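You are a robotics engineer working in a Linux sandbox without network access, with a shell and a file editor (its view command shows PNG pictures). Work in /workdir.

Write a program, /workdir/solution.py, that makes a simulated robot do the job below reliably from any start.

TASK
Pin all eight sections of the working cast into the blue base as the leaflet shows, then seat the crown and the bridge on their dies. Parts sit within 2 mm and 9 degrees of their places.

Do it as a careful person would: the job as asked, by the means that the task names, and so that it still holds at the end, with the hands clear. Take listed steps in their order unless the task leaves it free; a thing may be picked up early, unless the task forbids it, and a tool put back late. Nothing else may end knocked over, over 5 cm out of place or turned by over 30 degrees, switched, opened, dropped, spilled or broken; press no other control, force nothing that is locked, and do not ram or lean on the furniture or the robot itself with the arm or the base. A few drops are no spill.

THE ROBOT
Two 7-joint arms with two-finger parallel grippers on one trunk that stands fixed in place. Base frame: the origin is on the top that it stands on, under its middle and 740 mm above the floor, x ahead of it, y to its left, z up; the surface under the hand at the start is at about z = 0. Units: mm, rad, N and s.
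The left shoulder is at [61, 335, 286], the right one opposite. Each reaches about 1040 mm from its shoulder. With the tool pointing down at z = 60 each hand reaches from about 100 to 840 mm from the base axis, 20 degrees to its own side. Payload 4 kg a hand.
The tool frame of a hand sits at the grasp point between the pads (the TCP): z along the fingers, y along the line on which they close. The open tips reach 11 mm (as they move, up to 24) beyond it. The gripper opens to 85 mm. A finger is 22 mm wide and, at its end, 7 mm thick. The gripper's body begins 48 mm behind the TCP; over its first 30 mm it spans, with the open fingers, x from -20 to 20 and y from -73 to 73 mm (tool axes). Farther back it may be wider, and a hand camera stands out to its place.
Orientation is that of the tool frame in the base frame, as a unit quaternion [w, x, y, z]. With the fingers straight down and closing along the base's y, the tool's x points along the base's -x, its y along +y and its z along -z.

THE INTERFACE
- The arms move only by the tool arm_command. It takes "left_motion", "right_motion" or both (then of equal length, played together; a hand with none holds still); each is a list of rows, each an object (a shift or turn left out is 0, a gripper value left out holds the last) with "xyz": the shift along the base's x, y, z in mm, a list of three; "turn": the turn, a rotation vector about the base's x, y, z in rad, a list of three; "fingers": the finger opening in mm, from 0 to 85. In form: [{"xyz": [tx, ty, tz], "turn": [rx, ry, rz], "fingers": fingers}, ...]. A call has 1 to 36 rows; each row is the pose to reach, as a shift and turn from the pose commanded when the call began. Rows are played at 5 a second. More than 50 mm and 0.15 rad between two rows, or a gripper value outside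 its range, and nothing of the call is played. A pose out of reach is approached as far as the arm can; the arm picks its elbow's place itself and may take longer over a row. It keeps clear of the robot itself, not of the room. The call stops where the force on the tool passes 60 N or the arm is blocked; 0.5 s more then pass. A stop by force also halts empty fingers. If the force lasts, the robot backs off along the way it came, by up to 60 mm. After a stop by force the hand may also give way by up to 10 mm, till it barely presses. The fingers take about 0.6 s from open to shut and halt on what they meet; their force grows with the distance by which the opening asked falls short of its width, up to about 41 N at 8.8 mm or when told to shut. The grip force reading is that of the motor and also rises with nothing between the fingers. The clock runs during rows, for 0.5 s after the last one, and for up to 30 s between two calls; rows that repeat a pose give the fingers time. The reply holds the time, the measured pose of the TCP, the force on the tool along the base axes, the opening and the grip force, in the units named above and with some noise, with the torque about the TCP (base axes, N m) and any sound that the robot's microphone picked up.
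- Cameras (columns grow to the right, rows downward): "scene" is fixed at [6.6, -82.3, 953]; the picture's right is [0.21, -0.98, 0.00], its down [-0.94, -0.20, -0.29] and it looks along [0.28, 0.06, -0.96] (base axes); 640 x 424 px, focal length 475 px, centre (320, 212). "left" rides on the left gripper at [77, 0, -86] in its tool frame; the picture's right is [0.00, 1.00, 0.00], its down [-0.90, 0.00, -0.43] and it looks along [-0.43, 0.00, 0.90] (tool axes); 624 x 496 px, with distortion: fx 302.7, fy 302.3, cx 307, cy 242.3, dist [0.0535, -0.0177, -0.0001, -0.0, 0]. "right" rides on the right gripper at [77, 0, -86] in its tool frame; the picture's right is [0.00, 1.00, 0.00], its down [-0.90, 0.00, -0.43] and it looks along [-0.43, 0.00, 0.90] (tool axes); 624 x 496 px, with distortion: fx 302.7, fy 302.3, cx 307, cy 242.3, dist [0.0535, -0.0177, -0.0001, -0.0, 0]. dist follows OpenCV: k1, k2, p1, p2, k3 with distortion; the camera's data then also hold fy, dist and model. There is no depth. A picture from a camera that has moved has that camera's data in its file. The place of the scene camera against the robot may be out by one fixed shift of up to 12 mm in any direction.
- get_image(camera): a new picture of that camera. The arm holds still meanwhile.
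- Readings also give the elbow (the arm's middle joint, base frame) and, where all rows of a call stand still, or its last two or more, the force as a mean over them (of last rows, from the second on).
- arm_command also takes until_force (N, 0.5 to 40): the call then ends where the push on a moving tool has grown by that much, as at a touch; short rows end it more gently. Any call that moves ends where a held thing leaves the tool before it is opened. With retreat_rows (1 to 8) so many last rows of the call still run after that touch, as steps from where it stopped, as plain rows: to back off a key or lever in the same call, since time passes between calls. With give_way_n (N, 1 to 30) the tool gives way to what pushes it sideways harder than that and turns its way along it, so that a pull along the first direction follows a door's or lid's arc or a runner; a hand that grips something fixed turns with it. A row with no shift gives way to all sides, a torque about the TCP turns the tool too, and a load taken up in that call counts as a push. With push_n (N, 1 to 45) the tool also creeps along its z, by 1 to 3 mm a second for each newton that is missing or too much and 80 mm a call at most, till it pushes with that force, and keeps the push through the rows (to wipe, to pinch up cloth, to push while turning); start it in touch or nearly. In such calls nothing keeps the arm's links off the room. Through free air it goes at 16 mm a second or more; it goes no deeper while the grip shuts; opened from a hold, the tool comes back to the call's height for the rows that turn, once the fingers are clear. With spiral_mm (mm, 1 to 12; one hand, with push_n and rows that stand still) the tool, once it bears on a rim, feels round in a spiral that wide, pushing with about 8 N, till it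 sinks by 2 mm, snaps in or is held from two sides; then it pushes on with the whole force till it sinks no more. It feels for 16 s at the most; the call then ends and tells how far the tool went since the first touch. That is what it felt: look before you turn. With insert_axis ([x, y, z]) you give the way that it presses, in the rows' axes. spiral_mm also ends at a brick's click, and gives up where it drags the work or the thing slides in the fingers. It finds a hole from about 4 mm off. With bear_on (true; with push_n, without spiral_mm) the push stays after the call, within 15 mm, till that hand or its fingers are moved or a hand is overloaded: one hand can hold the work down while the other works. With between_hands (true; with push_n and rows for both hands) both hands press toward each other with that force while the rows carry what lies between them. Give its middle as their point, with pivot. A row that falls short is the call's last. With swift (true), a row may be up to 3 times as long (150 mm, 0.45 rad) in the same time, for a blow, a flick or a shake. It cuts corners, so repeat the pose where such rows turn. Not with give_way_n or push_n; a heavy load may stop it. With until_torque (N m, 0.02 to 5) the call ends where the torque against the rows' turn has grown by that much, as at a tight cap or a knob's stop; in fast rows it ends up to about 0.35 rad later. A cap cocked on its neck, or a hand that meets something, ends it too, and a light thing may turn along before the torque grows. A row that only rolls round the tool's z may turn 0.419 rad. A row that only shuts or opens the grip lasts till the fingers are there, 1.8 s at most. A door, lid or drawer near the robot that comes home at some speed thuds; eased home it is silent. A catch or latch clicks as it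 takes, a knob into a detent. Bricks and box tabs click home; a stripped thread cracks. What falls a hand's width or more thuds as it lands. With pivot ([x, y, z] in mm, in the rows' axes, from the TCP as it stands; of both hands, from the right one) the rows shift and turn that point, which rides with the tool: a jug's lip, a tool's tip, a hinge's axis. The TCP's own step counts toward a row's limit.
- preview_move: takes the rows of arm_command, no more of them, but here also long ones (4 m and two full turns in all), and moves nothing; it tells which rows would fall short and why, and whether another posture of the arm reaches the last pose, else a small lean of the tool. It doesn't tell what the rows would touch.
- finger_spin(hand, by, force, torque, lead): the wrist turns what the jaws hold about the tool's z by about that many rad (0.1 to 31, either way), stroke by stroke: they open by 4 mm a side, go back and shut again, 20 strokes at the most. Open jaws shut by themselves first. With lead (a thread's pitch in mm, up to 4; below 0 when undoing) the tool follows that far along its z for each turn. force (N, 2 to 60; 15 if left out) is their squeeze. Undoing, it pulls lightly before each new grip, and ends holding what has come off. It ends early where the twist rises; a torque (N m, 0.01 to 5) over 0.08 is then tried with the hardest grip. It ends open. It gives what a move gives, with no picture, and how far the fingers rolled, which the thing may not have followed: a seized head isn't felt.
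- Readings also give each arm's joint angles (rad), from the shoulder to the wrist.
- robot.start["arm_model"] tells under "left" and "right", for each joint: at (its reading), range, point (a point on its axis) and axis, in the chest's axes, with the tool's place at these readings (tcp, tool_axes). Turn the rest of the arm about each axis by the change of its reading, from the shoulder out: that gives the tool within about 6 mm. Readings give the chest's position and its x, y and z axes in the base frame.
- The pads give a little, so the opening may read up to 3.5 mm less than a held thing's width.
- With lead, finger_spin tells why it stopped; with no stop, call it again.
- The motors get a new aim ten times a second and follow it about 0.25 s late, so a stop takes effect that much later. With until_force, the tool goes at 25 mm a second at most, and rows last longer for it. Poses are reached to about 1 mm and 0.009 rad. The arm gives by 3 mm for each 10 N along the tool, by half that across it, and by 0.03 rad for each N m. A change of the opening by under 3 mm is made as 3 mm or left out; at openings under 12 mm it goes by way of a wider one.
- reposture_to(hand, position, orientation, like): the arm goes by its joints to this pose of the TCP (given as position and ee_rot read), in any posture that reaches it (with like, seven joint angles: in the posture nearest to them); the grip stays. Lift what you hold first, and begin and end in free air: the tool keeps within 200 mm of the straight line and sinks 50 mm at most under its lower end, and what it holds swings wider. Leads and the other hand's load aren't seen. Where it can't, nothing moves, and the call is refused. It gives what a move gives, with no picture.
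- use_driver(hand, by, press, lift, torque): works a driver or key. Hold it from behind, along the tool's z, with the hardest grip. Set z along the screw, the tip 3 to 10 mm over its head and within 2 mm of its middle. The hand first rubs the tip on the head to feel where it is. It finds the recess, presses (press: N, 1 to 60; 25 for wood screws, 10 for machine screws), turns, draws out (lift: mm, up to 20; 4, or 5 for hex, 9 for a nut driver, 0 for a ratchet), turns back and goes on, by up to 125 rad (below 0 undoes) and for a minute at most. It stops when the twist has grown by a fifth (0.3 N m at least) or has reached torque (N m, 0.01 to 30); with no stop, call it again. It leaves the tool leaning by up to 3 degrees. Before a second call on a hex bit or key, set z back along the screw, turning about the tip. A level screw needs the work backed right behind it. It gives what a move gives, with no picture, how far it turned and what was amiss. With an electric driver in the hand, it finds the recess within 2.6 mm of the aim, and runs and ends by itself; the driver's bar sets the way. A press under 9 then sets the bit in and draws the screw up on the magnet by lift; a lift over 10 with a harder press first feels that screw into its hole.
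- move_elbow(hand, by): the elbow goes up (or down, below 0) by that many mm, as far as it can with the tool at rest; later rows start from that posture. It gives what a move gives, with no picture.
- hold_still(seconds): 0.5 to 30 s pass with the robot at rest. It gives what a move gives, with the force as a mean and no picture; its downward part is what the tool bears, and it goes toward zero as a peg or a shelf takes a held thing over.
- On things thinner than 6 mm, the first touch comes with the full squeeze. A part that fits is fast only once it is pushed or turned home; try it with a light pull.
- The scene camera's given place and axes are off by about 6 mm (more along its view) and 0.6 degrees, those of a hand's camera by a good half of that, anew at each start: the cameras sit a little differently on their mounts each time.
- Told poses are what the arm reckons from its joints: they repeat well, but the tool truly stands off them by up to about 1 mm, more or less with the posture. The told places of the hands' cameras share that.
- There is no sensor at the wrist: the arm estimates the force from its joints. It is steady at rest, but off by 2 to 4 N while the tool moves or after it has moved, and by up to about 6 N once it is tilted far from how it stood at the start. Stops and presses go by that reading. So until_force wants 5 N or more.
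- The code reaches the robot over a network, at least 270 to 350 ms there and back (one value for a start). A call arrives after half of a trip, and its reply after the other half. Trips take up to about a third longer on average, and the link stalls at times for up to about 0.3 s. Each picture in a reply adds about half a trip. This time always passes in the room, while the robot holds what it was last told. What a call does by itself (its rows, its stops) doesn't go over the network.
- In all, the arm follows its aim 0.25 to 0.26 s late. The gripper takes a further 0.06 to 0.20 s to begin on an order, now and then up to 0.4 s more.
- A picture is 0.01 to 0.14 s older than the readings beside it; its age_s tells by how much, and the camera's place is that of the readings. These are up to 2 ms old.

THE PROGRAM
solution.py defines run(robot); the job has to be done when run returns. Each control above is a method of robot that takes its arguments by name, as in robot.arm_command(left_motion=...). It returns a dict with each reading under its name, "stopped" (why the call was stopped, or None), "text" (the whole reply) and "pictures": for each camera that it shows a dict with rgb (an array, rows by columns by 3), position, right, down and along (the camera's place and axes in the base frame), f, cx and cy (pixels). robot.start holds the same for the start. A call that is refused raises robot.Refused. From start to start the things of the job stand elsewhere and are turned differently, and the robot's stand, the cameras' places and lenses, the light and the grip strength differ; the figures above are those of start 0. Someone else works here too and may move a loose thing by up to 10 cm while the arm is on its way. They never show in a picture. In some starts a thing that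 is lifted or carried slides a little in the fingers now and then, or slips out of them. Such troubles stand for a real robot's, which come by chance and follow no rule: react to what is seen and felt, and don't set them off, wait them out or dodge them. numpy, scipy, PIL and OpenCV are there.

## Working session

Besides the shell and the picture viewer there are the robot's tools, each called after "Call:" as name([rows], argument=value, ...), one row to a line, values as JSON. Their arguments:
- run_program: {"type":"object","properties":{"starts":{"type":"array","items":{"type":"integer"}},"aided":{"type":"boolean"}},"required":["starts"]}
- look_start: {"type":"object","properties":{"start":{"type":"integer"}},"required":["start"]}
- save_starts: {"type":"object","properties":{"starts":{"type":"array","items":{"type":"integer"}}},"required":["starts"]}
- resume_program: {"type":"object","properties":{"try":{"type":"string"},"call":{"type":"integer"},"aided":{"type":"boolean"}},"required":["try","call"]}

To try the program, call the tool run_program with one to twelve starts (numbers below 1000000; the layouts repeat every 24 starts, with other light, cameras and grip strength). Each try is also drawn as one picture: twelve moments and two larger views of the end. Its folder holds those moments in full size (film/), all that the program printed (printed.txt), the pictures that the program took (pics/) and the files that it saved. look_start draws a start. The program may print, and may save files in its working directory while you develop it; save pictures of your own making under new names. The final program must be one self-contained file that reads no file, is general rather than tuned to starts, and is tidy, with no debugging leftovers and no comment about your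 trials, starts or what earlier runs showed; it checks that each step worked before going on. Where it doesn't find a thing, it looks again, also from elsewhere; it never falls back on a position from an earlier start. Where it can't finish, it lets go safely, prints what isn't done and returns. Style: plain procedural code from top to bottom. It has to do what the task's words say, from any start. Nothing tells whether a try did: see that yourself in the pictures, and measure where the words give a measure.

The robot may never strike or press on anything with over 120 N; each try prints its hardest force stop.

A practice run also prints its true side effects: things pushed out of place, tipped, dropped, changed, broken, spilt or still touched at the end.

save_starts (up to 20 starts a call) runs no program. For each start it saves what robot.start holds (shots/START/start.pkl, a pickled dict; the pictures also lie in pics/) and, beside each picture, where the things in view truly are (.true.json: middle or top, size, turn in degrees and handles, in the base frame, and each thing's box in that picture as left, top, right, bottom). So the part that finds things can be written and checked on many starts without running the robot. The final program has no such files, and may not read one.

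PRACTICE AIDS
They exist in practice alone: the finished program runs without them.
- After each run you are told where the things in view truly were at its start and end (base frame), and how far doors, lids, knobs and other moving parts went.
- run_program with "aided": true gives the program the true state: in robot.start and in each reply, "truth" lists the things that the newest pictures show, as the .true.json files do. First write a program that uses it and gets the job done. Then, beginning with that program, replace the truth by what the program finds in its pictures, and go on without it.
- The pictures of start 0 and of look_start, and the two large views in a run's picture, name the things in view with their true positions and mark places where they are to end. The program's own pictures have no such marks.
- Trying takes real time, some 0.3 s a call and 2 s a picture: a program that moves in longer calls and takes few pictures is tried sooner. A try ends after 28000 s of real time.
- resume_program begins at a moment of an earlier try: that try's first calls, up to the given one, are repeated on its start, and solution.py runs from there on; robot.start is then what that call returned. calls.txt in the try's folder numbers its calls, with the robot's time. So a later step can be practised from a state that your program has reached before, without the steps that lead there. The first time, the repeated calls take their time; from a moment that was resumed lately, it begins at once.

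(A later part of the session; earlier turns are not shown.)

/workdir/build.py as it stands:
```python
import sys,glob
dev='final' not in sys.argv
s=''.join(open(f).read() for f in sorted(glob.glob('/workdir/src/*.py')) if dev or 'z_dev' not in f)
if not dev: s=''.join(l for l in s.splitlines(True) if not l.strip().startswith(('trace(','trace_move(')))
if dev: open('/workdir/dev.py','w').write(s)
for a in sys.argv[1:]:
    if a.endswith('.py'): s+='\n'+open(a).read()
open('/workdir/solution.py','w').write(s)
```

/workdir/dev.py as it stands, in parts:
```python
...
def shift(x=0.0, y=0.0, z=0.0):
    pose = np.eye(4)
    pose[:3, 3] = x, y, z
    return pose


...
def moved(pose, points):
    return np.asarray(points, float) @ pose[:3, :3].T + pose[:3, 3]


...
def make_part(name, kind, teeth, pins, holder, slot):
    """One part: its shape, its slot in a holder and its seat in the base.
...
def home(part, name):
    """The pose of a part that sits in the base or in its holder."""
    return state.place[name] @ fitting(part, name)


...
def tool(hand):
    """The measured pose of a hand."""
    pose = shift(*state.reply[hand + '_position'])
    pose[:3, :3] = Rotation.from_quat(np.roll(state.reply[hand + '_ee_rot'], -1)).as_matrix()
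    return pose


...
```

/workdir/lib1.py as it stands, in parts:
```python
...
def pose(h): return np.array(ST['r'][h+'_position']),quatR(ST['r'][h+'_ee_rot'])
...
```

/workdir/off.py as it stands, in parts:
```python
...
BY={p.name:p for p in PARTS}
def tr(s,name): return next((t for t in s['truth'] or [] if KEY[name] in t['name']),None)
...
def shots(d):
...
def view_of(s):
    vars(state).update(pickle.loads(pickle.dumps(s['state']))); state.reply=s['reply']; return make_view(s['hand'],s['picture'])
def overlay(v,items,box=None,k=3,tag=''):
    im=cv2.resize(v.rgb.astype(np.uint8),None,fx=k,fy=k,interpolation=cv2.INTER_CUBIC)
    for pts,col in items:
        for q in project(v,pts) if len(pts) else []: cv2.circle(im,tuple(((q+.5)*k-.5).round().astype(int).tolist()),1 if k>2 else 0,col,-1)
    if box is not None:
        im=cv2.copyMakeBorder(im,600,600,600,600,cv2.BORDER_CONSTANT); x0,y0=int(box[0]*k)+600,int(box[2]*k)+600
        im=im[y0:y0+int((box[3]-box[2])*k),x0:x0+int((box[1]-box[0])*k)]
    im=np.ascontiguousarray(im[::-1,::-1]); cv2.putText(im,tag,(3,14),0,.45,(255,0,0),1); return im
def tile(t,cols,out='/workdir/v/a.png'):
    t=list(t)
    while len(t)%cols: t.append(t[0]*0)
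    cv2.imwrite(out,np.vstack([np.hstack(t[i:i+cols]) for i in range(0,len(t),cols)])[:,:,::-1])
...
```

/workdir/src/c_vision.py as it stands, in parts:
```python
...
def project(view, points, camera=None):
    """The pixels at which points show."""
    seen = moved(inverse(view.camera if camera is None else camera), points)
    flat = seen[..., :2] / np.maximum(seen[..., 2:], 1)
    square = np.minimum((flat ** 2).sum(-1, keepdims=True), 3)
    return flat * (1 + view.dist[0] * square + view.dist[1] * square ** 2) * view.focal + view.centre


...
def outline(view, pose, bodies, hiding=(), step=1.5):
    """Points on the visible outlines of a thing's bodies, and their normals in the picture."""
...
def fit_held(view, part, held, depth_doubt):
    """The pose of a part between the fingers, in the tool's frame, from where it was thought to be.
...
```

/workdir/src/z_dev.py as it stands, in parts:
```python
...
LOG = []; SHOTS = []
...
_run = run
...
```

Call:
run_program(starts=[24,30], aided=true)

```text
start 24: the program crashed; ended at 135 s after 55 calls; force stops 0; side effects: none; picture: runs/021_start24/film.png
truly, at the start (base frame, mm): green-tipped die middle [195.0, 184.0, 23.0], turned -97.0 degrees; incisor section middle [186.0, 132.0, 26.0], turned -97.0 degrees; single molar section middle [183.0, 80.0, 24.0], turned -97.0 degrees; blue-tipped die middle [240.0, 156.0, 23.0], turned -97.0 degrees; metal crown middle [233.0, 97.0, 32.0], turned -97.0 degrees; zirconia bridge middle [246.0, -199.0, 32.0], turned -80.0 degrees; toothless section middle [254.0, -249.0, 20.0], turned -80.0 degrees; three-tooth section middle [263.0, -300.0, 26.0], turned -80.0 degrees; red-tipped die middle [296.0, -211.0, 23.0], turned -80.0 degrees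; two-molar section middle [306.0, -270.0, 24.0], turned -80.0 degrees; leaflet middle [489.0, -43.0, 133.0], turned -87.0 degrees; die hardener bottle middle [562.0, -440.0, 55.0], turned -96.0 degrees; die holder middle [213.0, 129.0, 17.0], turned -97.0 degrees; die holder middle [278.0, -245.0, 17.0], turned -80.0 degrees; dowel pins box middle [542.0, -570.0, 25.0], turned -87.0 degrees
truly, at the end (base frame, mm): green-tipped die middle [195.0, 184.0, 23.0], turned -97.0 degrees; incisor section middle [186.0, 132.0, 26.0], turned -97.0 degrees; single molar section middle [183.0, 80.0, 24.0], turned -97.0 degrees; blue-tipped die middle [240.0, 156.0, 23.0], turned -97.0 degrees; zirconia bridge middle [246.0, -199.0, 32.0], turned -80.0 degrees; toothless section middle [254.0, -249.0, 20.0], turned -80.0 degrees; three-tooth section middle [263.0, -300.0, 26.0], turned -80.0 degrees; red-tipped die middle [296.0, -211.0, 23.0], turned -80.0 degrees; two-molar section middle [306.0, -270.0, 24.0], turned -80.0 degrees; die holder middle [278.0, -245.0, 17.0], turned -80.0 degrees; leaflet middle [489.0, -43.0, 133.0], turned -87.0 degrees; die hardener bottle middle [562.0, -440.0, 55.0], turned -96.0 degrees; dowel pins box middle [542.0, -570.0, 25.0], turned -87.0 degrees; die holder middle [213.0, 129.0, 17.0], turned -97.0 degrees
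Traceback (most recent call last):
  File "solution.py", line 1207, in run
    _run(robot)
    ~~~~^^^^^^^
  File "solution.py", line 1178, in run
    if state.where[part.name] != part.holder or not transfer(part, home(part, part.holder), 'base'):
                                                    ~~~~~~~~^^^^^^^^^^^^^^^^^^^^^^^^^^^^^^^^^^^^^^^
  File "solution.py", line 1134, in transfer
    held = pick(part, plan, source)
  File "solution.py", line 1011, in pick
    if not sight(hand, origin) or distance(source, home(part, origin)) > 15:
           ~~~~~^^^^^^^^^^^^^^
  File "solution.py", line 1003, in sight
    return locate(look(hand), name) or (move(hand, [aloft(hand, state.aim[hand])]) and locate(look(hand), name))
           ~~~~~~^^^^^^^^^^^^^^^^^^
  File "solution.py", line 567, in locate
    pose, share = fits[fits[1][1] > fits[0][1] + 0.05]
                  ~~~~^^^^^^^^^^^^^^^^^^^^^^^^^^^^^^^^
TypeError: list indices must be integers or slices, not numpy.bool

start 30: the program crashed; ended at 136 s after 56 calls; force stops 0; side effects: none; picture: runs/021_start30/film.png
truly, at the start (base frame, mm): green-tipped die middle [199.0, 170.0, 23.0], turned -101.0 degrees; incisor section middle [186.0, 120.0, 26.0], turned -101.0 degrees; single molar section middle [179.0, 68.0, 24.0], turned -101.0 degrees; blue-tipped die middle [242.0, 140.0, 23.0], turned -101.0 degrees; zirconia bridge middle [91.0, -121.0, 32.0], turned -89.0 degrees; three-tooth section middle [92.0, -224.0, 26.0], turned -89.0 degrees; red-tipped die middle [139.0, -141.0, 23.0], turned -89.0 degrees; two-molar section middle [140.0, -201.0, 24.0], turned -89.0 degrees; leaflet middle [461.0, -128.0, 133.0], turned -99.0 degrees; die hardener bottle middle [562.0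, -440.0, 55.0], turned -96.0 degrees; die holder middle [213.0, 115.0, 17.0], turned -101.0 degrees; dowel pins box middle [542.0, -570.0, 25.0], turned -87.0 degrees
truly, at the end (base frame, mm): green-tipped die middle [199.0, 170.0, 23.0], turned -101.0 degrees; incisor section middle [186.0, 120.0, 26.0], turned -101.0 degrees; single molar section middle [179.0, 68.0, 24.0], turned -101.0 degrees; blue-tipped die middle [242.0, 140.0, 23.0], turned -101.0 degrees; zirconia bridge middle [91.0, -121.0, 32.0], turned -89.0 degrees; toothless section middle [92.0, -172.0, 20.0], turned -89.0 degrees; three-tooth section middle [92.0, -224.0, 26.0], turned -89.0 degrees; red-tipped die middle [139.0, -141.0, 23.0], turned -89.0 degrees; two-molar section middle [140.0, -201.0, 24.0], turned -89.0 degrees; die holder middle [116.0, -171.0, 17.0], turned -89.0 degrees; leaflet middle [461.0, -128.0, 133.0], turned -99.0 degrees; die holder middle [213.0, 115.0, 17.0], turned -101.0 degrees
Traceback (most recent call last):
  File "solution.py", line 1207, in run
    _run(robot)
    ~~~~^^^^^^^
  File "solution.py", line 1178, in run
    if state.where[part.name] != part.holder or not transfer(part, home(part, part.holder), 'base'):
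                                                    ~~~~~~~~^^^^^^^^^^^^^^^^^^^^^^^^^^^^^^^^^^^^^^^
  File "solution.py", line 1134, in transfer
    held = pick(part, plan, source)
  File "solution.py", line 1011, in pick
    if not sight(hand, origin) or distance(source, home(part, origin)) > 15:
           ~~~~~^^^^^^^^^^^^^^
  File "solution.py", line 1003, in sight
    return locate(look(hand), name) or (move(hand, [aloft(hand, state.aim[hand])]) and locate(look(hand), name))
           ~~~~~~^^^^^^^^^^^^^^^^^^
  File "solution.py", line 567, in locate
    pose, share = fits[fits[1][1] > fits[0][1] + 0.05]
                  ~~~~^^^^^^^^^^^^^^^^^^^^^^^^^^^^^^^^
TypeError: list indices must be integers or slices, not numpy.bool
```

```bash
cd /workdir && python - <<'E'
p='src/c_vision.py'; s=open(p).read()
s=s.replace("pose, share = fits[fits[1][1] > fits[0][1] + 0.05]","pose, share = fits[1] if fits[1][1] > fits[0][1] + 0.05 else fits[0]")
open(p,'w').write(s)
p='src/z_dev.py'; s=open(p).read()
s=s.replace('''        _run(robot)
    finally:''','''        _run(robot)
    except Exception:
        LOG.append(traceback.format_exc()); print('CRASH', traceback.format_exc()[-400:])
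    finally:''')
open(p,'w').write(s)
E
python build.py; cat runs/021_start24/log.txt | cut -c1-170 | tail -60
```

```text
   2.9     mv l [250.2 170.1 419.8] [ 0.2  0.1 -0.2] F [0.4, 0.7, -0.7] gap 85.3 0.0  
   2.9     pic 0
   5.0     mv l [250.4 170.1 420.1] [0.4 0.1 0.1] F [0.7, 0.0, 0.2] gap 85.3 0.0  
   5.0     pic 1
   6.7     mv r [ 456.5 -295.6  380. ] [ 0.1 -0.1  0. ] F [0.9, -0.1, 1.0] gap 85.3 0.2  
  11.4     mv r [ 250.3 -170.   420.2] [0.3 0.  0.2] F [0.0, 0.1, 0.3] gap 85.3 0.2  
  12.3     mv r [ 250.4 -169.9  420. ] [0.4 0.1 0. ] F [0.3, 0.1, 0.4] gap 85.3 0.1  
  12.3     pic 2
  14.6     mv r [ 250.2 -170.1  419.9] [ 0.2 -0.1 -0.1] F [0.2, 0.6, 0.3] gap 85.3 0.0  
  14.6     pic 3
  14.6 survey {'base': (0.57, array([253., -98.]), -89), 'leaflet': (0.77, array([395., -44.]), -90), 'left holder': (0.69, array([212., 128.]), -96), 'right holder': (0.
  42.2     mv l [280.1 660.6 380.2] [0.1 0.6 0.2] F [-0.3, -1.0, -0.6] gap 85.3 0.1  
  42.2 preview right hand would fall short: row 7, 8 (row 7: joint 6, 7 at its end (1 is at the shoulder); short by 2.0 mm and 0.454 rad; another posture of the arm reach
  58.0     mv r [253.  -98.9 380.2] [ 0.  -0.4  0.2] F [1.0, 0.2, -0.2] gap 85.3 0.1  
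  58.0 preview ok
  60.1     mv r [252.6 -98.4 246. ] [-0.4  0.1  0. ] F [0.2, -0.8, 1.1] gap 85.3 0.0  
  60.1     pic 4
  60.1 preview ok
  63.0     mv r [253.2 -98.7 136.2] [ 0.2 -0.2  0.2] F [1.1, 1.1, 1.0] gap 85.3 0.1  
  63.0     pic 5
  63.0 preview ok
  67.4     mv r [253.5 -98.  136.1] [0.5 0.5 0.1] F [0.3, -0.4, 0.9] gap 85.3 0.0  
  67.4     pic 6
  67.4 preview ok
  72.7     mv r [252.8 -98.5 135.7] [-0.2  0.  -0.3] F [-0.3, 1.0, 1.8] gap 85.3 0.0  
  72.7     pic 7
  72.7 preview ok
  77.2     mv r [252.8 -98.9 136. ] [-0.2 -0.4  0. ] F [1.5, -0.4, 0.5] gap 85.3 0.1  
  77.2     pic 8
  77.2 calibration right (array([-4.92,  0.34, -7.13, -0.  ,  0.  ,  0.  ]), array([ 253.56, -100.29,   61.99]), np.float64(-89.78332631873086), np.float64(0.059458997730
  80.5     mv r [252.4 -98.9 380.1] [-0.5 -0.3  0.1] F [0.5, -0.4, -1.2] gap 85.3 0.1  
  93.7     mv r [ 280.2 -659.7  380.3] [0.2 0.3 0.3] F [0.7, -0.6, 0.2] gap 85.3 0.1  
  99.8     mv l [ 253.2 -100.3  380.6] [-0.4 -0.   0.6] F [0.5, 0.1, -2.0] gap 85.3 0.0  
  99.8 preview ok
 102.0     mv l [ 253.5 -100.   245.7] [-0.1  0.3 -0.3] F [0.7, -0.7, -1.7] gap 85.3 0.1  
 102.0     pic 9
 102.0 preview ok
 105.0     mv l [ 252.9 -100.1  135.7] [-0.7  0.2 -0.3] F [0.9, -0.5, -0.8] gap 85.3 0.0  
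 105.0     pic 10
 105.0 preview ok
 109.4     mv l [ 253.6 -100.5  136. ] [ 0.  -0.2  0. ] F [0.2, 0.0, 0.3] gap 85.3 0.1  
 109.4     pic 11
 109.4 preview ok
 114.5     mv l [ 253.3 -100.   136. ] [-0.3  0.3  0. ] F [0.4, -1.4, -0.6] gap 85.3 0.0  
 114.5     pic 12
 114.5 preview ok
 118.7     mv l [ 253.8 -100.   135.8] [ 0.2  0.3 -0.2] F [0.3, -1.0, 0.1] gap 85.3 0.0  
 118.7     pic 13
 118.7 calibration left (array([-2.54, -1.  , 11.36,  0.  , -0.  , -0.  ]), array([ 253.19, -100.12,   62.  ]), np.float64(-90.32621968626185), np.float64(0.0608290279752
 118.7 ===== two-molar section
 118.7 plan 0.82 left [1. 0. 0.] [ 0.01  0.03 25.95] 14.7 0.0
 118.7 preview left hand would fall short: row 13, 14, 15 (row 13: joint 7 at its end (1 is at the shoulder); short by 9.0 mm and 1.606 rad; another posture of the arm re
 123.6     mv l [ 253.7 -100.3  380.3] [ 0.1 -0.1  0.3] F [1.0, -0.3, 0.0] gap 85.3 0.0  
 129.6     mv l [ 258.  -151.3  379.9] [ 0.3 -0.3 -0.1] F [1.6, -0.8, -1.2] gap 85.3 0.1  
 129.6 preview ok
 132.5     mv l [ 305.5 -267.4  144.3] [ 0.1 -0.2  0.3] F [0.7, -0.9, -1.1] gap 85.3 0.0  
 132.5 preview ok
 134.2     mv l [ 305.4 -267.2  144.3] [-0.1  0.   0.2] F [0.7, -0.8, -1.3] gap 70.6 0.0  
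 134.2     pic 14
 134.2 cpu 16
```

Call:
run_program(starts=[24], aided=true)

```text
start 24: the program ran to its end; ended at 735 s after 394 calls; force stops 0; side effects: none; picture: runs/022_start24/film.png
truly, at the start (base frame, mm): green-tipped die middle [195.0, 184.0, 23.0], turned -97.0 degrees; incisor section middle [186.0, 132.0, 26.0], turned -97.0 degrees; single molar section middle [183.0, 80.0, 24.0], turned -97.0 degrees; blue-tipped die middle [240.0, 156.0, 23.0], turned -97.0 degrees; metal crown middle [233.0, 97.0, 32.0], turned -97.0 degrees; zirconia bridge middle [246.0, -199.0, 32.0], turned -80.0 degrees; toothless section middle [254.0, -249.0, 20.0], turned -80.0 degrees; three-tooth section middle [263.0, -300.0, 26.0], turned -80.0 degrees; red-tipped die middle [296.0, -211.0, 23.0], turned -80.0 degrees; two-molar section middle [306.0, -270.0, 24.0], turned -80.0 degrees; leaflet middle [489.0, -43.0, 133.0], turned -87.0 degrees; die hardener bottle middle [562.0, -440.0, 55.0], turned -96.0 degrees; die holder middle [213.0, 129.0, 17.0], turned -97.0 degrees; die holder middle [278.0, -245.0, 17.0], turned -80.0 degrees; dowel pins box middle [542.0, -570.0, 25.0], turned -87.0 degrees
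truly, at the end (base frame, mm): green-tipped die middle [251.0, -130.0, 67.0], turned -10.0 degrees; incisor section middle [221.0, -104.0, 70.0], turned -83.0 degrees; single molar section middle [263.0, -69.0, 68.0], turned -176.0 degrees; blue-tipped die middle [234.0, -124.0, 67.0], turned -28.0 degrees; metal crown middle [252.0, -70.0, 82.0], turned -170.0 degrees; zirconia bridge middle [244.0, -128.0, 82.0], turned -20.0 degrees; toothless section middle [242.0, -128.0, 64.0], turned -19.0 degrees; three-tooth section middle [234.0, -77.0, 70.0], turned -150.0 degrees; red-tipped die middle [252.0, -70.0, 67.0], turned -170.0 degrees; two-molar section middle [269.0, -132.0, 68.0], turned -3.0 degrees; leaflet middle [489.0, -43.0, 133.0], turned -87.0 degrees; die holder middle [278.0, -245.0, 17.0], turned -80.0 degrees; die holder middle [213.0, 129.0, 17.0], turned -97.0 degrees
not done []
```

```bash
cd /workdir && grep -v "    mv\|    pic\|preview ok" runs/022_start24/log.txt | cut -c1-190 | sed -n '8,200p'
```

```text
 132.3 locate right holder [3.4  1.02 1.03] -0.99 0.82 0.82
 139.0 locate right holder [-0.33 -0.22 -0.4 ] 0.11 0.79 0.79
 153.0 held [ 0.21 -0.09 -0.  ] [-0.01  0.75  0.09] 0.61 0.77
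 153.0 locate base [-0.68 -0.01  0.16] 0.13 0.52 0.21
 155.3 locate base [ 0.3  -1.   -0.02] 0.14 0.42 0.22
 155.3 locate base [ 0.66 -0.52 -0.01] 0.53 0.37 0.21
 159.2 locate base [-0.2   0.48 -0.03] 0.08 0.63 0.63
 163.8 held [ 0.07 -0.02 -0.  ] [-0.    0.51  0.05] 0.63 0.75
 163.8 locate base [ 0.15 -0.75 -0.01] 0.52 0.47 0.15
 166.4 locate base [ 0.58 -0.7  -0.02] 0.19 0.4 0.21
 166.4 locate base [ 0.56 -0.67 -0.02] 0.18 0.35 0.22
 170.2 locate base [-0.17  0.79 -0.04] 0.03 0.52 0.52
 175.0 held [ 0.02  0.01 -0.  ] [-0.    0.15  0.08] 0.62 0.77
 175.0 locate base [ 0.08 -0.56  0.24] 0.06 0.47 0.21
 177.4 locate base [-0.14 -0.87 -0.02] -0.11 0.4 0.27
 177.4 locate base [-0.01 -0.77  0.08] 0.16 0.39 0.25
 181.1 locate base [ 0.06  0.77 -0.03] -0.09 0.59 0.6
 186.0 held [0.01 0.   0.  ] [-0.    0.03  0.07] 0.62 0.78
 186.0 locate base [-0.41 -0.77  0.17] 0.49 0.48 0.14
 188.3 locate base [ 0.38 -0.68  0.  ] 0.09 0.44 0.23
 188.3 locate base [ 0.44 -0.68  0.07] 0.02 0.35 0.21
 192.2 locate base [-0.02  0.46 -0.03] -0.08 0.57 0.57
 196.9 held [-0.01  0.    0.  ] [-0.    0.02  0.04] 0.62 0.77
 196.9 locate base [-0.09 -0.6   0.1 ] 0.16 0.47 0.15
 199.2 locate base [ 0.08 -1.14 -0.12] -0.23 0.43 0.24
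 199.2 locate base [ 0.05 -1.15 -0.13] -0.24 0.42 0.2
 203.1 locate base [ 0.06  0.68 -0.06] -0.41 0.6 0.58
 207.8 held [0.   0.01 0.  ] [-0.   -0.01  0.05] 0.61 0.78
 207.8 locate base [-0.16 -0.9   0.14] 0.01 0.51 0.11
 210.3 locate base [ 0.62 -0.71 -0.07] -0.05 0.4 0.27
 210.3 locate base [ 0.66 -0.64  0.04] 0.08 0.37 0.22
 214.2 locate base [-0.18  0.82 -0.04] -0.02 0.57 0.58
 219.0 held [ 0.   -0.01  0.  ] [-0.    0.01  0.03] 0.62 0.78
 219.0 locate base [-0.11 -0.56  0.07] 0.03 0.46 0.2
 221.5 locate base [ 0.18 -1.37 -0.14] -0.27 0.47 0.13
 230.0 LEFT two-molar section (0, 1.2) 0.6 [ 0.67 -1.21  0.56]
 236.2 locate base [ 0.07  0.34 -0.22] 0.3 0.55 0.52
 236.2 sitting two-molar section [0.76 0.51 0.51 0.32 0.37]
 236.2 ===== single molar section
 236.2 plan 1.07 left [ 1. -0.  0.] [-0.02  0.02 25.95] 14.6 0.0
 242.2 locate left holder [-0.29  1.63  1.06] 0.46 0.82 0.82
 249.1 locate left holder [ 0.56 -0.01  0.02] 0.05 0.78 0.79
 262.9 held [-0.54 -0.01 -0.  ] [-0.01  0.35  0.05] 0.65 0.77
 262.9 locate base [ 0.19  0.17 -0.01] 0.35 0.64 0.61
 265.4 locate base [ 0.28 -0.42 -0.16] -0.23 0.8 0.8
 274.4 LEFT single molar section (0, 0) 1.1 [ 0.69 -0.34  1.1 ]
 280.4 locate base [-0.07 -0.11  0.19] 0.13 0.81 0.81
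 280.4 sitting single molar section [0.78 0.47 0.45 0.36 0.23]
 280.4 ===== three-tooth section
 280.4 plan 1.56 left [ 1.   -0.02  0.  ] [-1.39 -0.06 25.92] 16.0 0.0
 287.3 locate right holder [0.62 0.13 0.23] -0.13 0.87 0.87
 293.9 locate right holder [-0.13 -0.02 -0.31] -0.0 0.81 0.81
 307.7 held [-0.16  0.15  0.  ] [-0.   -0.11  0.27] 0.49 0.61
 307.7 locate base [ 0.21  0.32 -0.03] 0.12 0.51 0.28
 310.1 locate base [-0.29 -0.13  0.08] -0.24 0.66 0.67
 318.7 LEFT three-tooth section (0, 0) 0.3 [-0.06 -0.21  0.25]
 325.0 locate base [-0.12 -0.09  0.07] 0.02 0.67 0.67
 325.0 sitting three-tooth section [0.73 0.33 0.26 0.3  0.29]
 325.0 ===== incisor section
 325.0 plan 3.34 right [-1.   -0.05  0.  ] [ 0.39 -4.36 25.83] 19.3 0.0
 353.0 locate left holder [-1.27 -0.13 -0.1 ] 0.53 0.71 0.71
 359.7 locate left holder [-0.17 -0.32 -0.11] -0.01 0.72 0.72
 373.0 held [ 0.61 -0.18  0.01] [ 0.   -0.21 -0.25] 0.4 0.47
 373.0 locate base [-0.24  0.73 -0.07] 0.38 0.82 0.13
 375.7 locate base [ 0.12 -0.48 -0.27] -0.13 0.7 0.7
 384.6 LEFT incisor section (0, 0) 1.1 [-0.5   0.18  1.16]
 390.7 locate base [-0.08  0.49  0.13] 0.16 0.73 0.73
 390.7 sitting incisor section [0.57 0.26 0.26 0.19 0.14]
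 390.7 ===== blue die
 390.7 plan 1.8 right [-1. -0.  0.] [ 8.36  0.09 25.95] 14.7 0.0
 396.4 locate left holder [ 0.26  0.34 -0.5 ] 0.04 0.78 0.78
 403.3 locate left holder [ 0.15  0.17 -0.04] 0.02 0.73 0.73
 417.1 held [0.03 0.   0.08] [ 0.   -0.58 -0.01] 0.57 0.75
 417.1 locate base [ 0.   -0.26  0.04] -0.08 0.67 0.67
 419.8 locate base [ 0.11 -0.31  0.19] 0.3 0.65 0.65
 428.7 LEFT blue die (0, 0) -0.5 [ 0.35  0.48 -0.48]
 435.8 locate base [ 0.04 -0.08 -0.05] 0.07 0.62 0.62
 435.8 sitting blue die [0.67 0.32 0.26 0.32 0.23]
 435.8 ===== toothless section
 435.8 plan 2.5 left [1. 0. 0.] [ 2.31  0.06 27.05] 14.7 5.6000000000000005
 465.5 locate right holder [ 0.12 -0.12  0.02] 0.06 0.91 0.91
 472.5 locate right holder [-0.34  0.08  0.32] 0.02 0.87 0.87
 485.8 held [-0.09 -0.01 -0.27] [-0.   -6.04  0.04] 0.58 0.69
 485.8 locate base [ 0.1   0.07 -0.12] 0.02 0.59 0.63
 494.6 felt 1.0
 496.0 held [-0.73 -0.04  0.01] [-0.    0.32  0.02] 0.61 0.65
 497.6 locate base [-0.15  0.27  0.02] -0.78 0.67 0.67
 504.8 LEFT toothless section (0, 0) 10.9 [ 0.61 -0.21 10.89]
 509.4 held [-0.01 -0.03  0.01] [-0.    0.23  0.04] 0.62 0.75
 509.4 locate base [-0.27 -0.13  0.16] 0.04 0.67 0.67
 512.0 locate base [0.34 0.03 0.06] -0.09 0.69 0.69
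 519.3 LEFT toothless section (0.7, 0) 10.6 [ 0.01  0.05 10.56]
 524.0 held [ 0.   -0.01  0.01] [-0.    0.13  0.01] 0.62 0.78
 524.0 locate base [-0.23 -0.16  0.04] 0.11 0.63 0.63
 526.5 locate base [ 0.02  0.41 -0.03] -0.09 0.7 0.7
 534.7 LEFT toothless section (-0.7, 0) 4.3 [-0.18  0.17  4.34]
 541.0 locate base [ 0.03  0.08 -0.08] 0.12 0.62 0.62
 541.0 sitting toothless section [0.6  0.51 0.43 0.23 0.2 ]
 541.0 ===== green die
 541.0 plan 2.48 right [-1. -0.  0.] [ 0.77  0.12 25.95] 14.8 8.4
 562.5 locate left holder [-0.27  0.25 -0.1 ] -0.01 0.86 0.86
 569.5 locate left holder [-0.02 -0.29  0.06] -0.02 0.87 0.87
 583.6 held [0.06 0.   0.  ] [ 0.   -0.03 -0.02] 0.53 0.81
 583.6 locate base [ 0.3  -0.62  0.03] 0.68 0.72 0.34
 586.1 locate base [ 0.3   0.   -0.28] -0.28 0.63 0.65
 593.9 LEFT green die (0, 0) 6.4 [0.5  0.84 6.42]
 600.2 locate base [-0.08  0.19  0.08] 0.1 0.58 0.58
 600.2 sitting green die [0.69 0.47 0.48 0.54 0.36]
 600.2 ===== red die
 600.2 plan 1.88 right [-1.  0.  0.] [-1.52  0.12 28.09] 14.8 5.6000000000000005
 606.3 locate right holder [-0.32  0.55 -0.22] 0.52 0.9 0.9
 613.1 locate right holder [-0.26 -0.45 -0.46] 0.01 0.85 0.05
 627.8 held [-0.39  0.05  0.01] [-0.    0.22 -0.03] 0.57 0.67
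 627.8 locate base [-0.04  0.64 -0.01] -0.07 0.64 0.64
 630.1 locate base [-0.42 -0.08  0.04] -0.07 0.62 0.62
 638.5 LEFT red die (0, 0) 4.6 [-0.39  0.47  4.55]
 644.4 locate base [ 0.19 -0.03 -0.  ] 0.07 0.61 0.61
 644.4 sitting red die [0.47 0.35 0.38 0.31 0.22]
 644.4 ===== bridge
 644.4 plan 3.21 right [-0.99 -0.04 -0.14] [-1.43 -0.39 38.34] 12.0 0.0
 651.3 locate right holder [ 0.29 -0.06 -0.05] -0.04 0.96 0.95
 657.8 locate right holder [-0.22  0.18  0.15] 0.06 0.97 0.35
 671.3 held [0.05 0.08 0.  ] [-0.   -0.05  0.07] 0.36 0.55
 671.3 locate base [ 0.02 -0.32 -0.21] -0.1 0.76 0.02
 673.8 locate base [ 0.24 -0.16  0.05] 0.21 0.58 0.54
 681.7 LEFT bridge (0, 0) 1.1 [0.28 0.3  1.09]
 687.9 locate base [-0.23 -0.1   0.16] 0.01 0.55 0.55
 687.9 sitting bridge [0.43 0.36 0.32 0.29 0.2 ]
 687.9 ===== crown
 687.9 plan 2.56 right [-1.  0.  0.] [ 2.23 -0.   41.08] 11.7 0.9999999999999999
 694.8 locate left holder [0.08 0.04 0.18] -0.02 0.92 0.92
 701.5 locate left holder [ 0.37 -0.18 -0.17] 0.02 0.88 0.88
 715.4 held [-0.18  0.    0.  ] [ 0.   -0.05 -0.  ] 0.67 0.78
 715.4 locate base [-0.11  0.84  0.26] 0.17 0.66 0.66
 717.9 locate base [ 0.23 -0.06 -0.09] -0.1 0.59 0.59
 725.9 LEFT crown (0, 0) 0.8 [-0.09 -0.09  0.77]
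 731.9 locate base [-0.43 -0.1  -0.03] -0.15 0.57 0.57
 731.9 sitting crown [0.68 0.42 0.35 0.27 0.33]
 734.6 cpu 52
```

View /workdir/runs/022_start24/film.png

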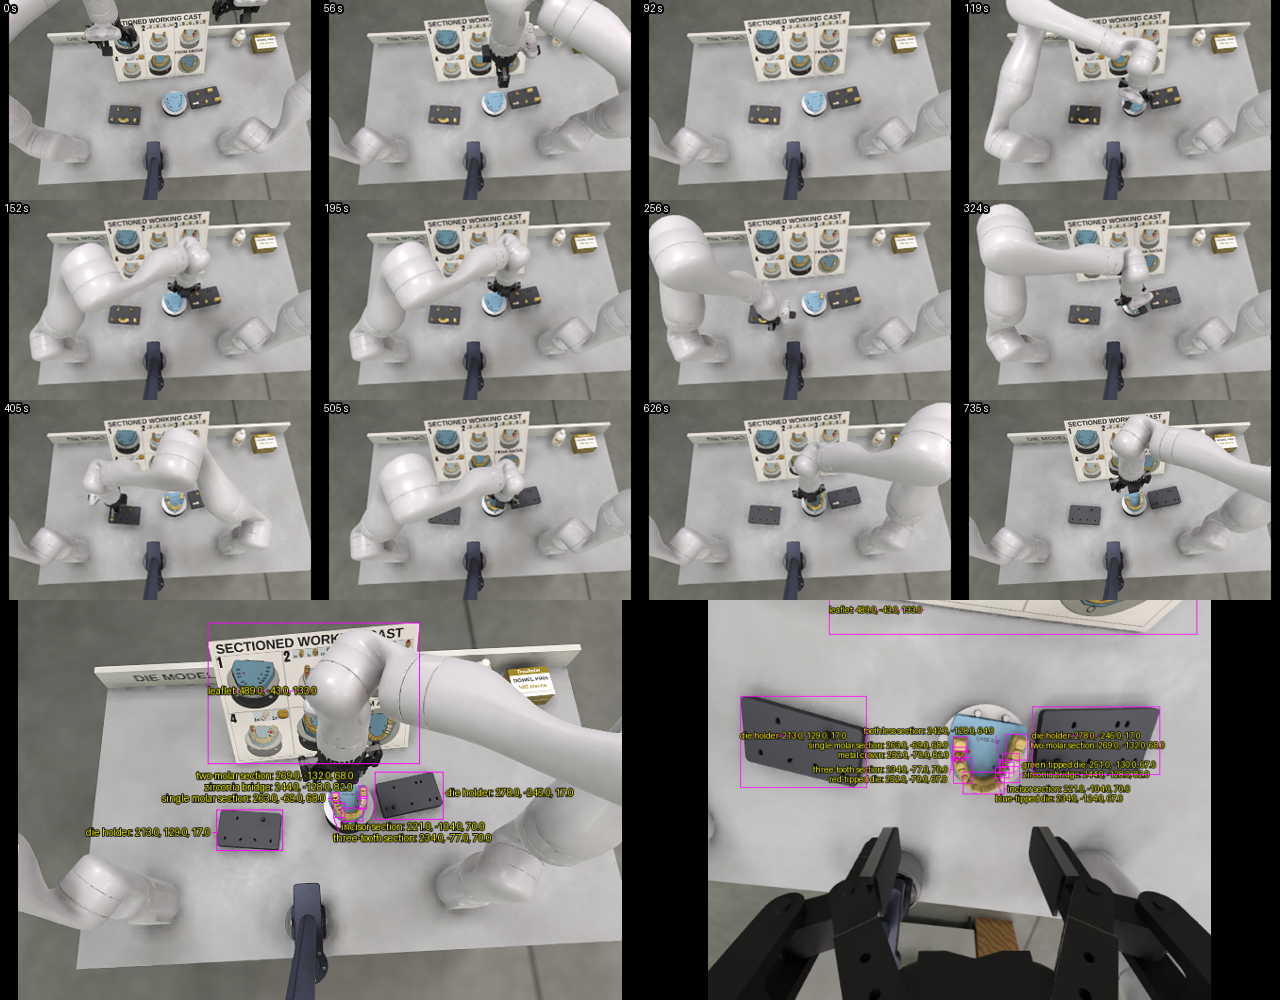

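```bash
cd /workdir && sed -n '/===== toothless/,/===== green/p' runs/022_start24/log.txt | cut -c1-150 | sed -n '8,50p'; python - <<'E'
from off import *
A=shots('022_start24')
for i,s in enumerate(A):
    if s['part']=='toothless section': print(i,s['by'],tr(s,'toothless section'))
E
```

```text
 465.5 preview ok
 465.5     pic 63
 465.5 locate right holder [ 0.12 -0.12  0.02] 0.06 0.91 0.91
 468.0     mv l [ 254.7 -251.1  145.3] [ 0.   0.4 -0.2] F [1.4, -1.4, -0.4] gap 23.0 0.1  
 469.3     mv l [ 254.7 -251.9  140.6] [ 0.1 -0.1  0.1] F [1.0, -1.7, -0.3] gap 23.0 0.0  
 472.5     mv l [ 254.9 -251.9   81.8] [ 0.3 -0.1  0.2] F [1.5, 1.0, 0.0] gap 23.0 0.0  
 472.5     pic 64
 472.5 locate right holder [-0.34  0.08  0.32] 0.02 0.87 0.87
 474.4     mv l [ 255.  -251.6   76.1] [ 0.4 -0.2 -0.5] F [0.6, 0.6, 0.1] gap 23.0 0.1  
 476.6     mv l [ 254.3 -251.6   45.4] [-0.3 -0.2 -0.5] F [0.1, -0.7, 0.4] gap 23.0 0.0  
 477.8     mv l [ 254.1 -251.3   46.4] [-0.5  0.1  0.5] F [0.2, -0.5, -0.2] gap 17.3 0.1  
 479.2     mv l [ 254.1 -251.3   46.4] [-0.5  0.1  0.5] F [0.2, -0.4, -0.1] gap 14.4 17.9  
 480.9     mv l [ 254.6 -251.4   62.2] [0.  0.  0.3] F [0.3, -0.5, -0.1] gap 14.4 17.7  
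 484.1     mv l [ 243.5 -128.   134.5] [-0.1  0.3  0.7] F [0.4, -1.9, 0.3] gap 14.4 17.9  
 484.1 preview ok
 485.8     mv l [ 292.2 -112.5  133.7] [-0.2  0.4 -0.3] F [-0.1, -0.4, -0.1] gap 14.4 18.0  
 485.8     pic 65
 485.8 held [-0.09 -0.01 -0.27] [-0.   -6.04  0.04] 0.58 0.69
 485.8 locate base [ 0.1   0.07 -0.12] 0.02 0.59 0.63
 485.8 preview ok
 488.2     mv l [282.5 -97.6 133.7] [-0.6  0.3 -0.2] F [-0.1, -0.4, -0.2] gap 14.4 17.9  
 490.5     mv l [283.5 -98.2 108.5] [ 0.4 -0.3  0.1] F [0.0, 0.0, 0.1] gap 14.4 17.4  
 494.6     mv l [283.1 -98.4 101.4] [-0.  -0.5  8. ] F [-0.2, 0.5, 0.7] gap 14.4 18.1 TOUCH 
 494.6 felt 1.0
 496.0     mv l [ 292.4 -113.1  134.1] [ 0.1 -0.3  0.2] F [0.4, -1.7, 1.1] gap 14.4 17.4  
 496.0 held [-0.73 -0.04  0.01] [-0.    0.32  0.02] 0.61 0.65
 497.6     mv l [ 241.9 -128.2  120.2] [ 0.1 -0.4 -0.4] F [-0.8, 1.3, 0.4] gap 14.4 17.9  
 497.6     pic 66
 497.6 locate base [-0.15  0.27  0.02] -0.78 0.67 0.67
 499.8     mv l [ 242.  -127.5  117.5] [ 0.3  0.1 -0.1] F [-0.3, 0.3, 0.0] gap 14.4 17.5  
 504.8     mv l [ 242.2 -128.   101.5] [ 0.5 -0.4 12.9] F [-0.1, 0.0, 0.5] gap 14.4 17.4 TOUCH 
 504.8 LEFT toothless section (0, 0) 10.9 [ 0.61 -0.21 10.89]
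 506.5     mv l [ 241.5 -127.5  134.6] [-0.2  0.1 -0. ] F [1.2, -0.5, -1.0] gap 14.4 18.1  
 507.7     mv l [ 241.6 -127.5  134.6] [-0.1  0.1 -0. ] F [1.2, -0.5, -1.0] gap 14.4 17.6  
 507.7 preview ok
 509.4     mv l [ 283.5 -110.3  134.3] [ 0.4 -0.  -0.3] F [0.4, 0.1, -2.0] gap 14.4 17.6  
 509.4     pic 67
 509.4 held [-0.01 -0.03  0.01] [-0.    0.23  0.04] 0.62 0.75
 509.4 locate base [-0.27 -0.13  0.16] 0.04 0.67 0.67
 512.0     mv l [ 241.5 -127.8  120.7] [-0.2 -0.4 -0.1] F [0.2, 0.4, -1.2] gap 14.4 18.3  
 512.0     pic 68
 512.0 locate base [0.34 0.03 0.06] -0.09 0.69 0.69
 514.1     mv l [ 242.6 -127.8  117.5] [ 0.3  0.1 -0.3] F [-0.3, 0.6, -0.9] gap 14.4 17.4  
65 show_held {'name': 'toothless section', 'centre': [290.0, -112.0, 107.0], 'size': [8.0, 15.0, 26.0], 'yaw': -19.0, 'tilt': 0, 'foot_top_z': [94.0, 120.0]}
66 insert {'name': 'toothless section', 'centre': [242.0, -128.0, 94.0], 'size': [8.0, 15.0, 26.0], 'yaw': -19.0, 'tilt': 6, 'foot_top_z': [80.0, 107.0]}
67 show_held {'name': 'toothless section', 'centre': [284.0, -110.0, 108.0], 'size': [8.0, 15.0, 26.0], 'yaw': -19.0, 'tilt': 6, 'foot_top_z': [94.0, 121.0]}
68 insert {'name': 'toothless section', 'centre': [242.0, -128.0, 94.0], 'size': [8.0, 15.0, 26.0], 'yaw': -19.0, 'tilt': 6, 'foot_top_z': [81.0, 108.0]}
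69 show_held {'name': 'toothless section', 'centre': [284.0, -111.0, 108.0], 'size': [8.0, 15.0, 26.0], 'yaw': -19.0, 'tilt': 6, 'foot_top_z': [95.0, 122.0]}
70 insert {'name': 'toothless section', 'centre': [242.0, -127.0, 94.0], 'size': [8.0, 15.0, 26.0], 'yaw': -19.0, 'tilt': 6, 'foot_top_z': [81.0, 108.0]}
71 check_seat {'name': 'toothless section', 'centre': [242.0, -127.0, 64.0], 'size': [8.0, 15.0, 26.0], 'yaw': -19.0, 'tilt': 0, 'foot_top_z': [51.0, 77.0]}
```

```bash
cd /workdir && cat > t15.py <<'E'
from off import *
import sys
def inhand(d,idx,k=4):
    A=shots(d); T=[]
    for i in idx:
        s=A[i]; v=view_of(s); part=BY[s['part']]; held=s['held']
        seen=fit_held(v,part,held,0.05); print(i,LOG[-1])
        B=part.bodies+part.pins
        c=project(v,(v.tool@held@shift(z=4))[:3,3]); box=(c[0]-50,c[0]+50,c[1]-50,c[1]+50)
        T.append(overlay(v,[],box,k,str(i)))
        T.append(overlay(v,[(moved(v.tool@h,outline(v,v.tool@h,B)[0]),col) for h,col in ((held,(0,255,0)),(seen,(255,0,0)))],box,k))
    return T
if __name__=='__main__': tile(inhand(sys.argv[1],map(int,sys.argv[2:])),4)
E
python t15.py 022_start24 65 67
```

```text
65  485.8 held [-0.09 -0.01 -0.27] [-0.   -6.04  0.04] 0.58 0.69
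67  509.4 held [-0.01 -0.03  0.01] [-0.    0.23  0.04] 0.62 0.75
```

View /workdir/v/a.png

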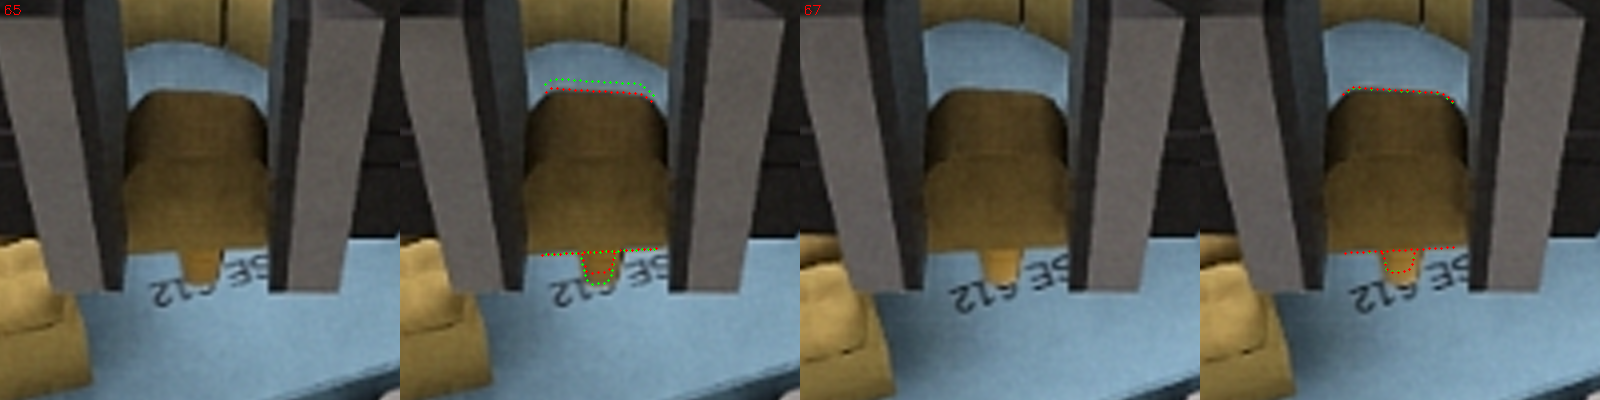

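```bash
cd /workdir && cat > t16.py <<'E'
from off import *
import dev
A=shots('022_start24'); T=[]
prof=[(7.3,0),(7.3,9.35),(6.13,13.0),(4.1,14.9)]
dev.BLOCK=prof
P=make_part('toothless section','bare',(5,),(5,),'right holder',(0,-24))
for i in (63,64,65,71):
    s=A[i]; v=view_of(s)
    if i==65: pose=v.tool@s['held']
    elif i==71: pose=home(P,'base')
    else: pose=home(P,'right holder')
    c=project(v,(pose@shift(z=6))[:3,3]); box=(c[0]-40,c[0]+40,c[1]-40,c[1]+40)
    T.append(overlay(v,[],box,5,str(i))); T.append(overlay(v,[(moved(pose,outline(v,pose,P.bodies)[0]),(0,255,0))],box,5))
for d in ('015_start25','015_start30'):
    for s in shots(d):
        pass
tile(T,4)
E
python t16.py
```

```text
Traceback (most recent call last):
  File "/workdir/t16.py", line 17, in <module>
    tile(T,4)
    ~~~~^^^^^
  File "/workdir/off.py", line 36, in tile
    cv2.imwrite(out,np.vstack([np.hstack(t[i:i+cols]) for i in range(0,len(t),cols)])[:,:,::-1])
                               ~~~~~~~~~^^^^^^^^^^^^^
ValueError: all the input array dimensions except for the concatenation axis must match exactly, but along dimension 0, the array at index 0 has size 399 and the array at index 2 has size 400
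```

View /workdir/v/a.png

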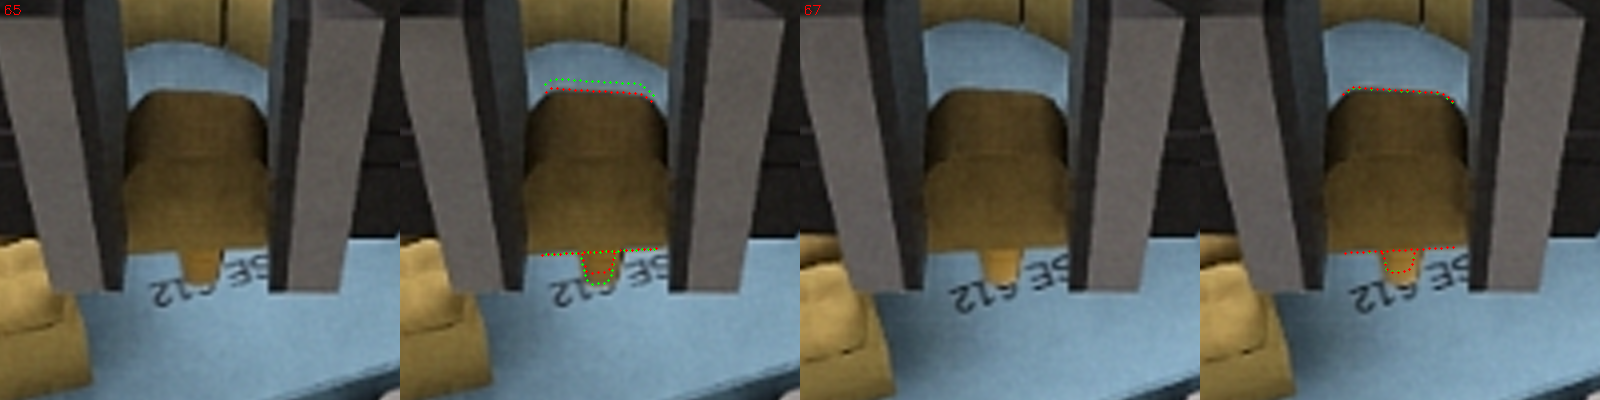

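```bash
cd /workdir && sed -i 's/y0+int((box\[3\]-box\[2\])\*k),x0:x0+int((box\[1\]-box\[0\])\*k)/y0+round((box[3]-box[2])*k),x0:x0+round((box[1]-box[0])*k)/' off.py && python t16.py
```

```text
(no output)
```

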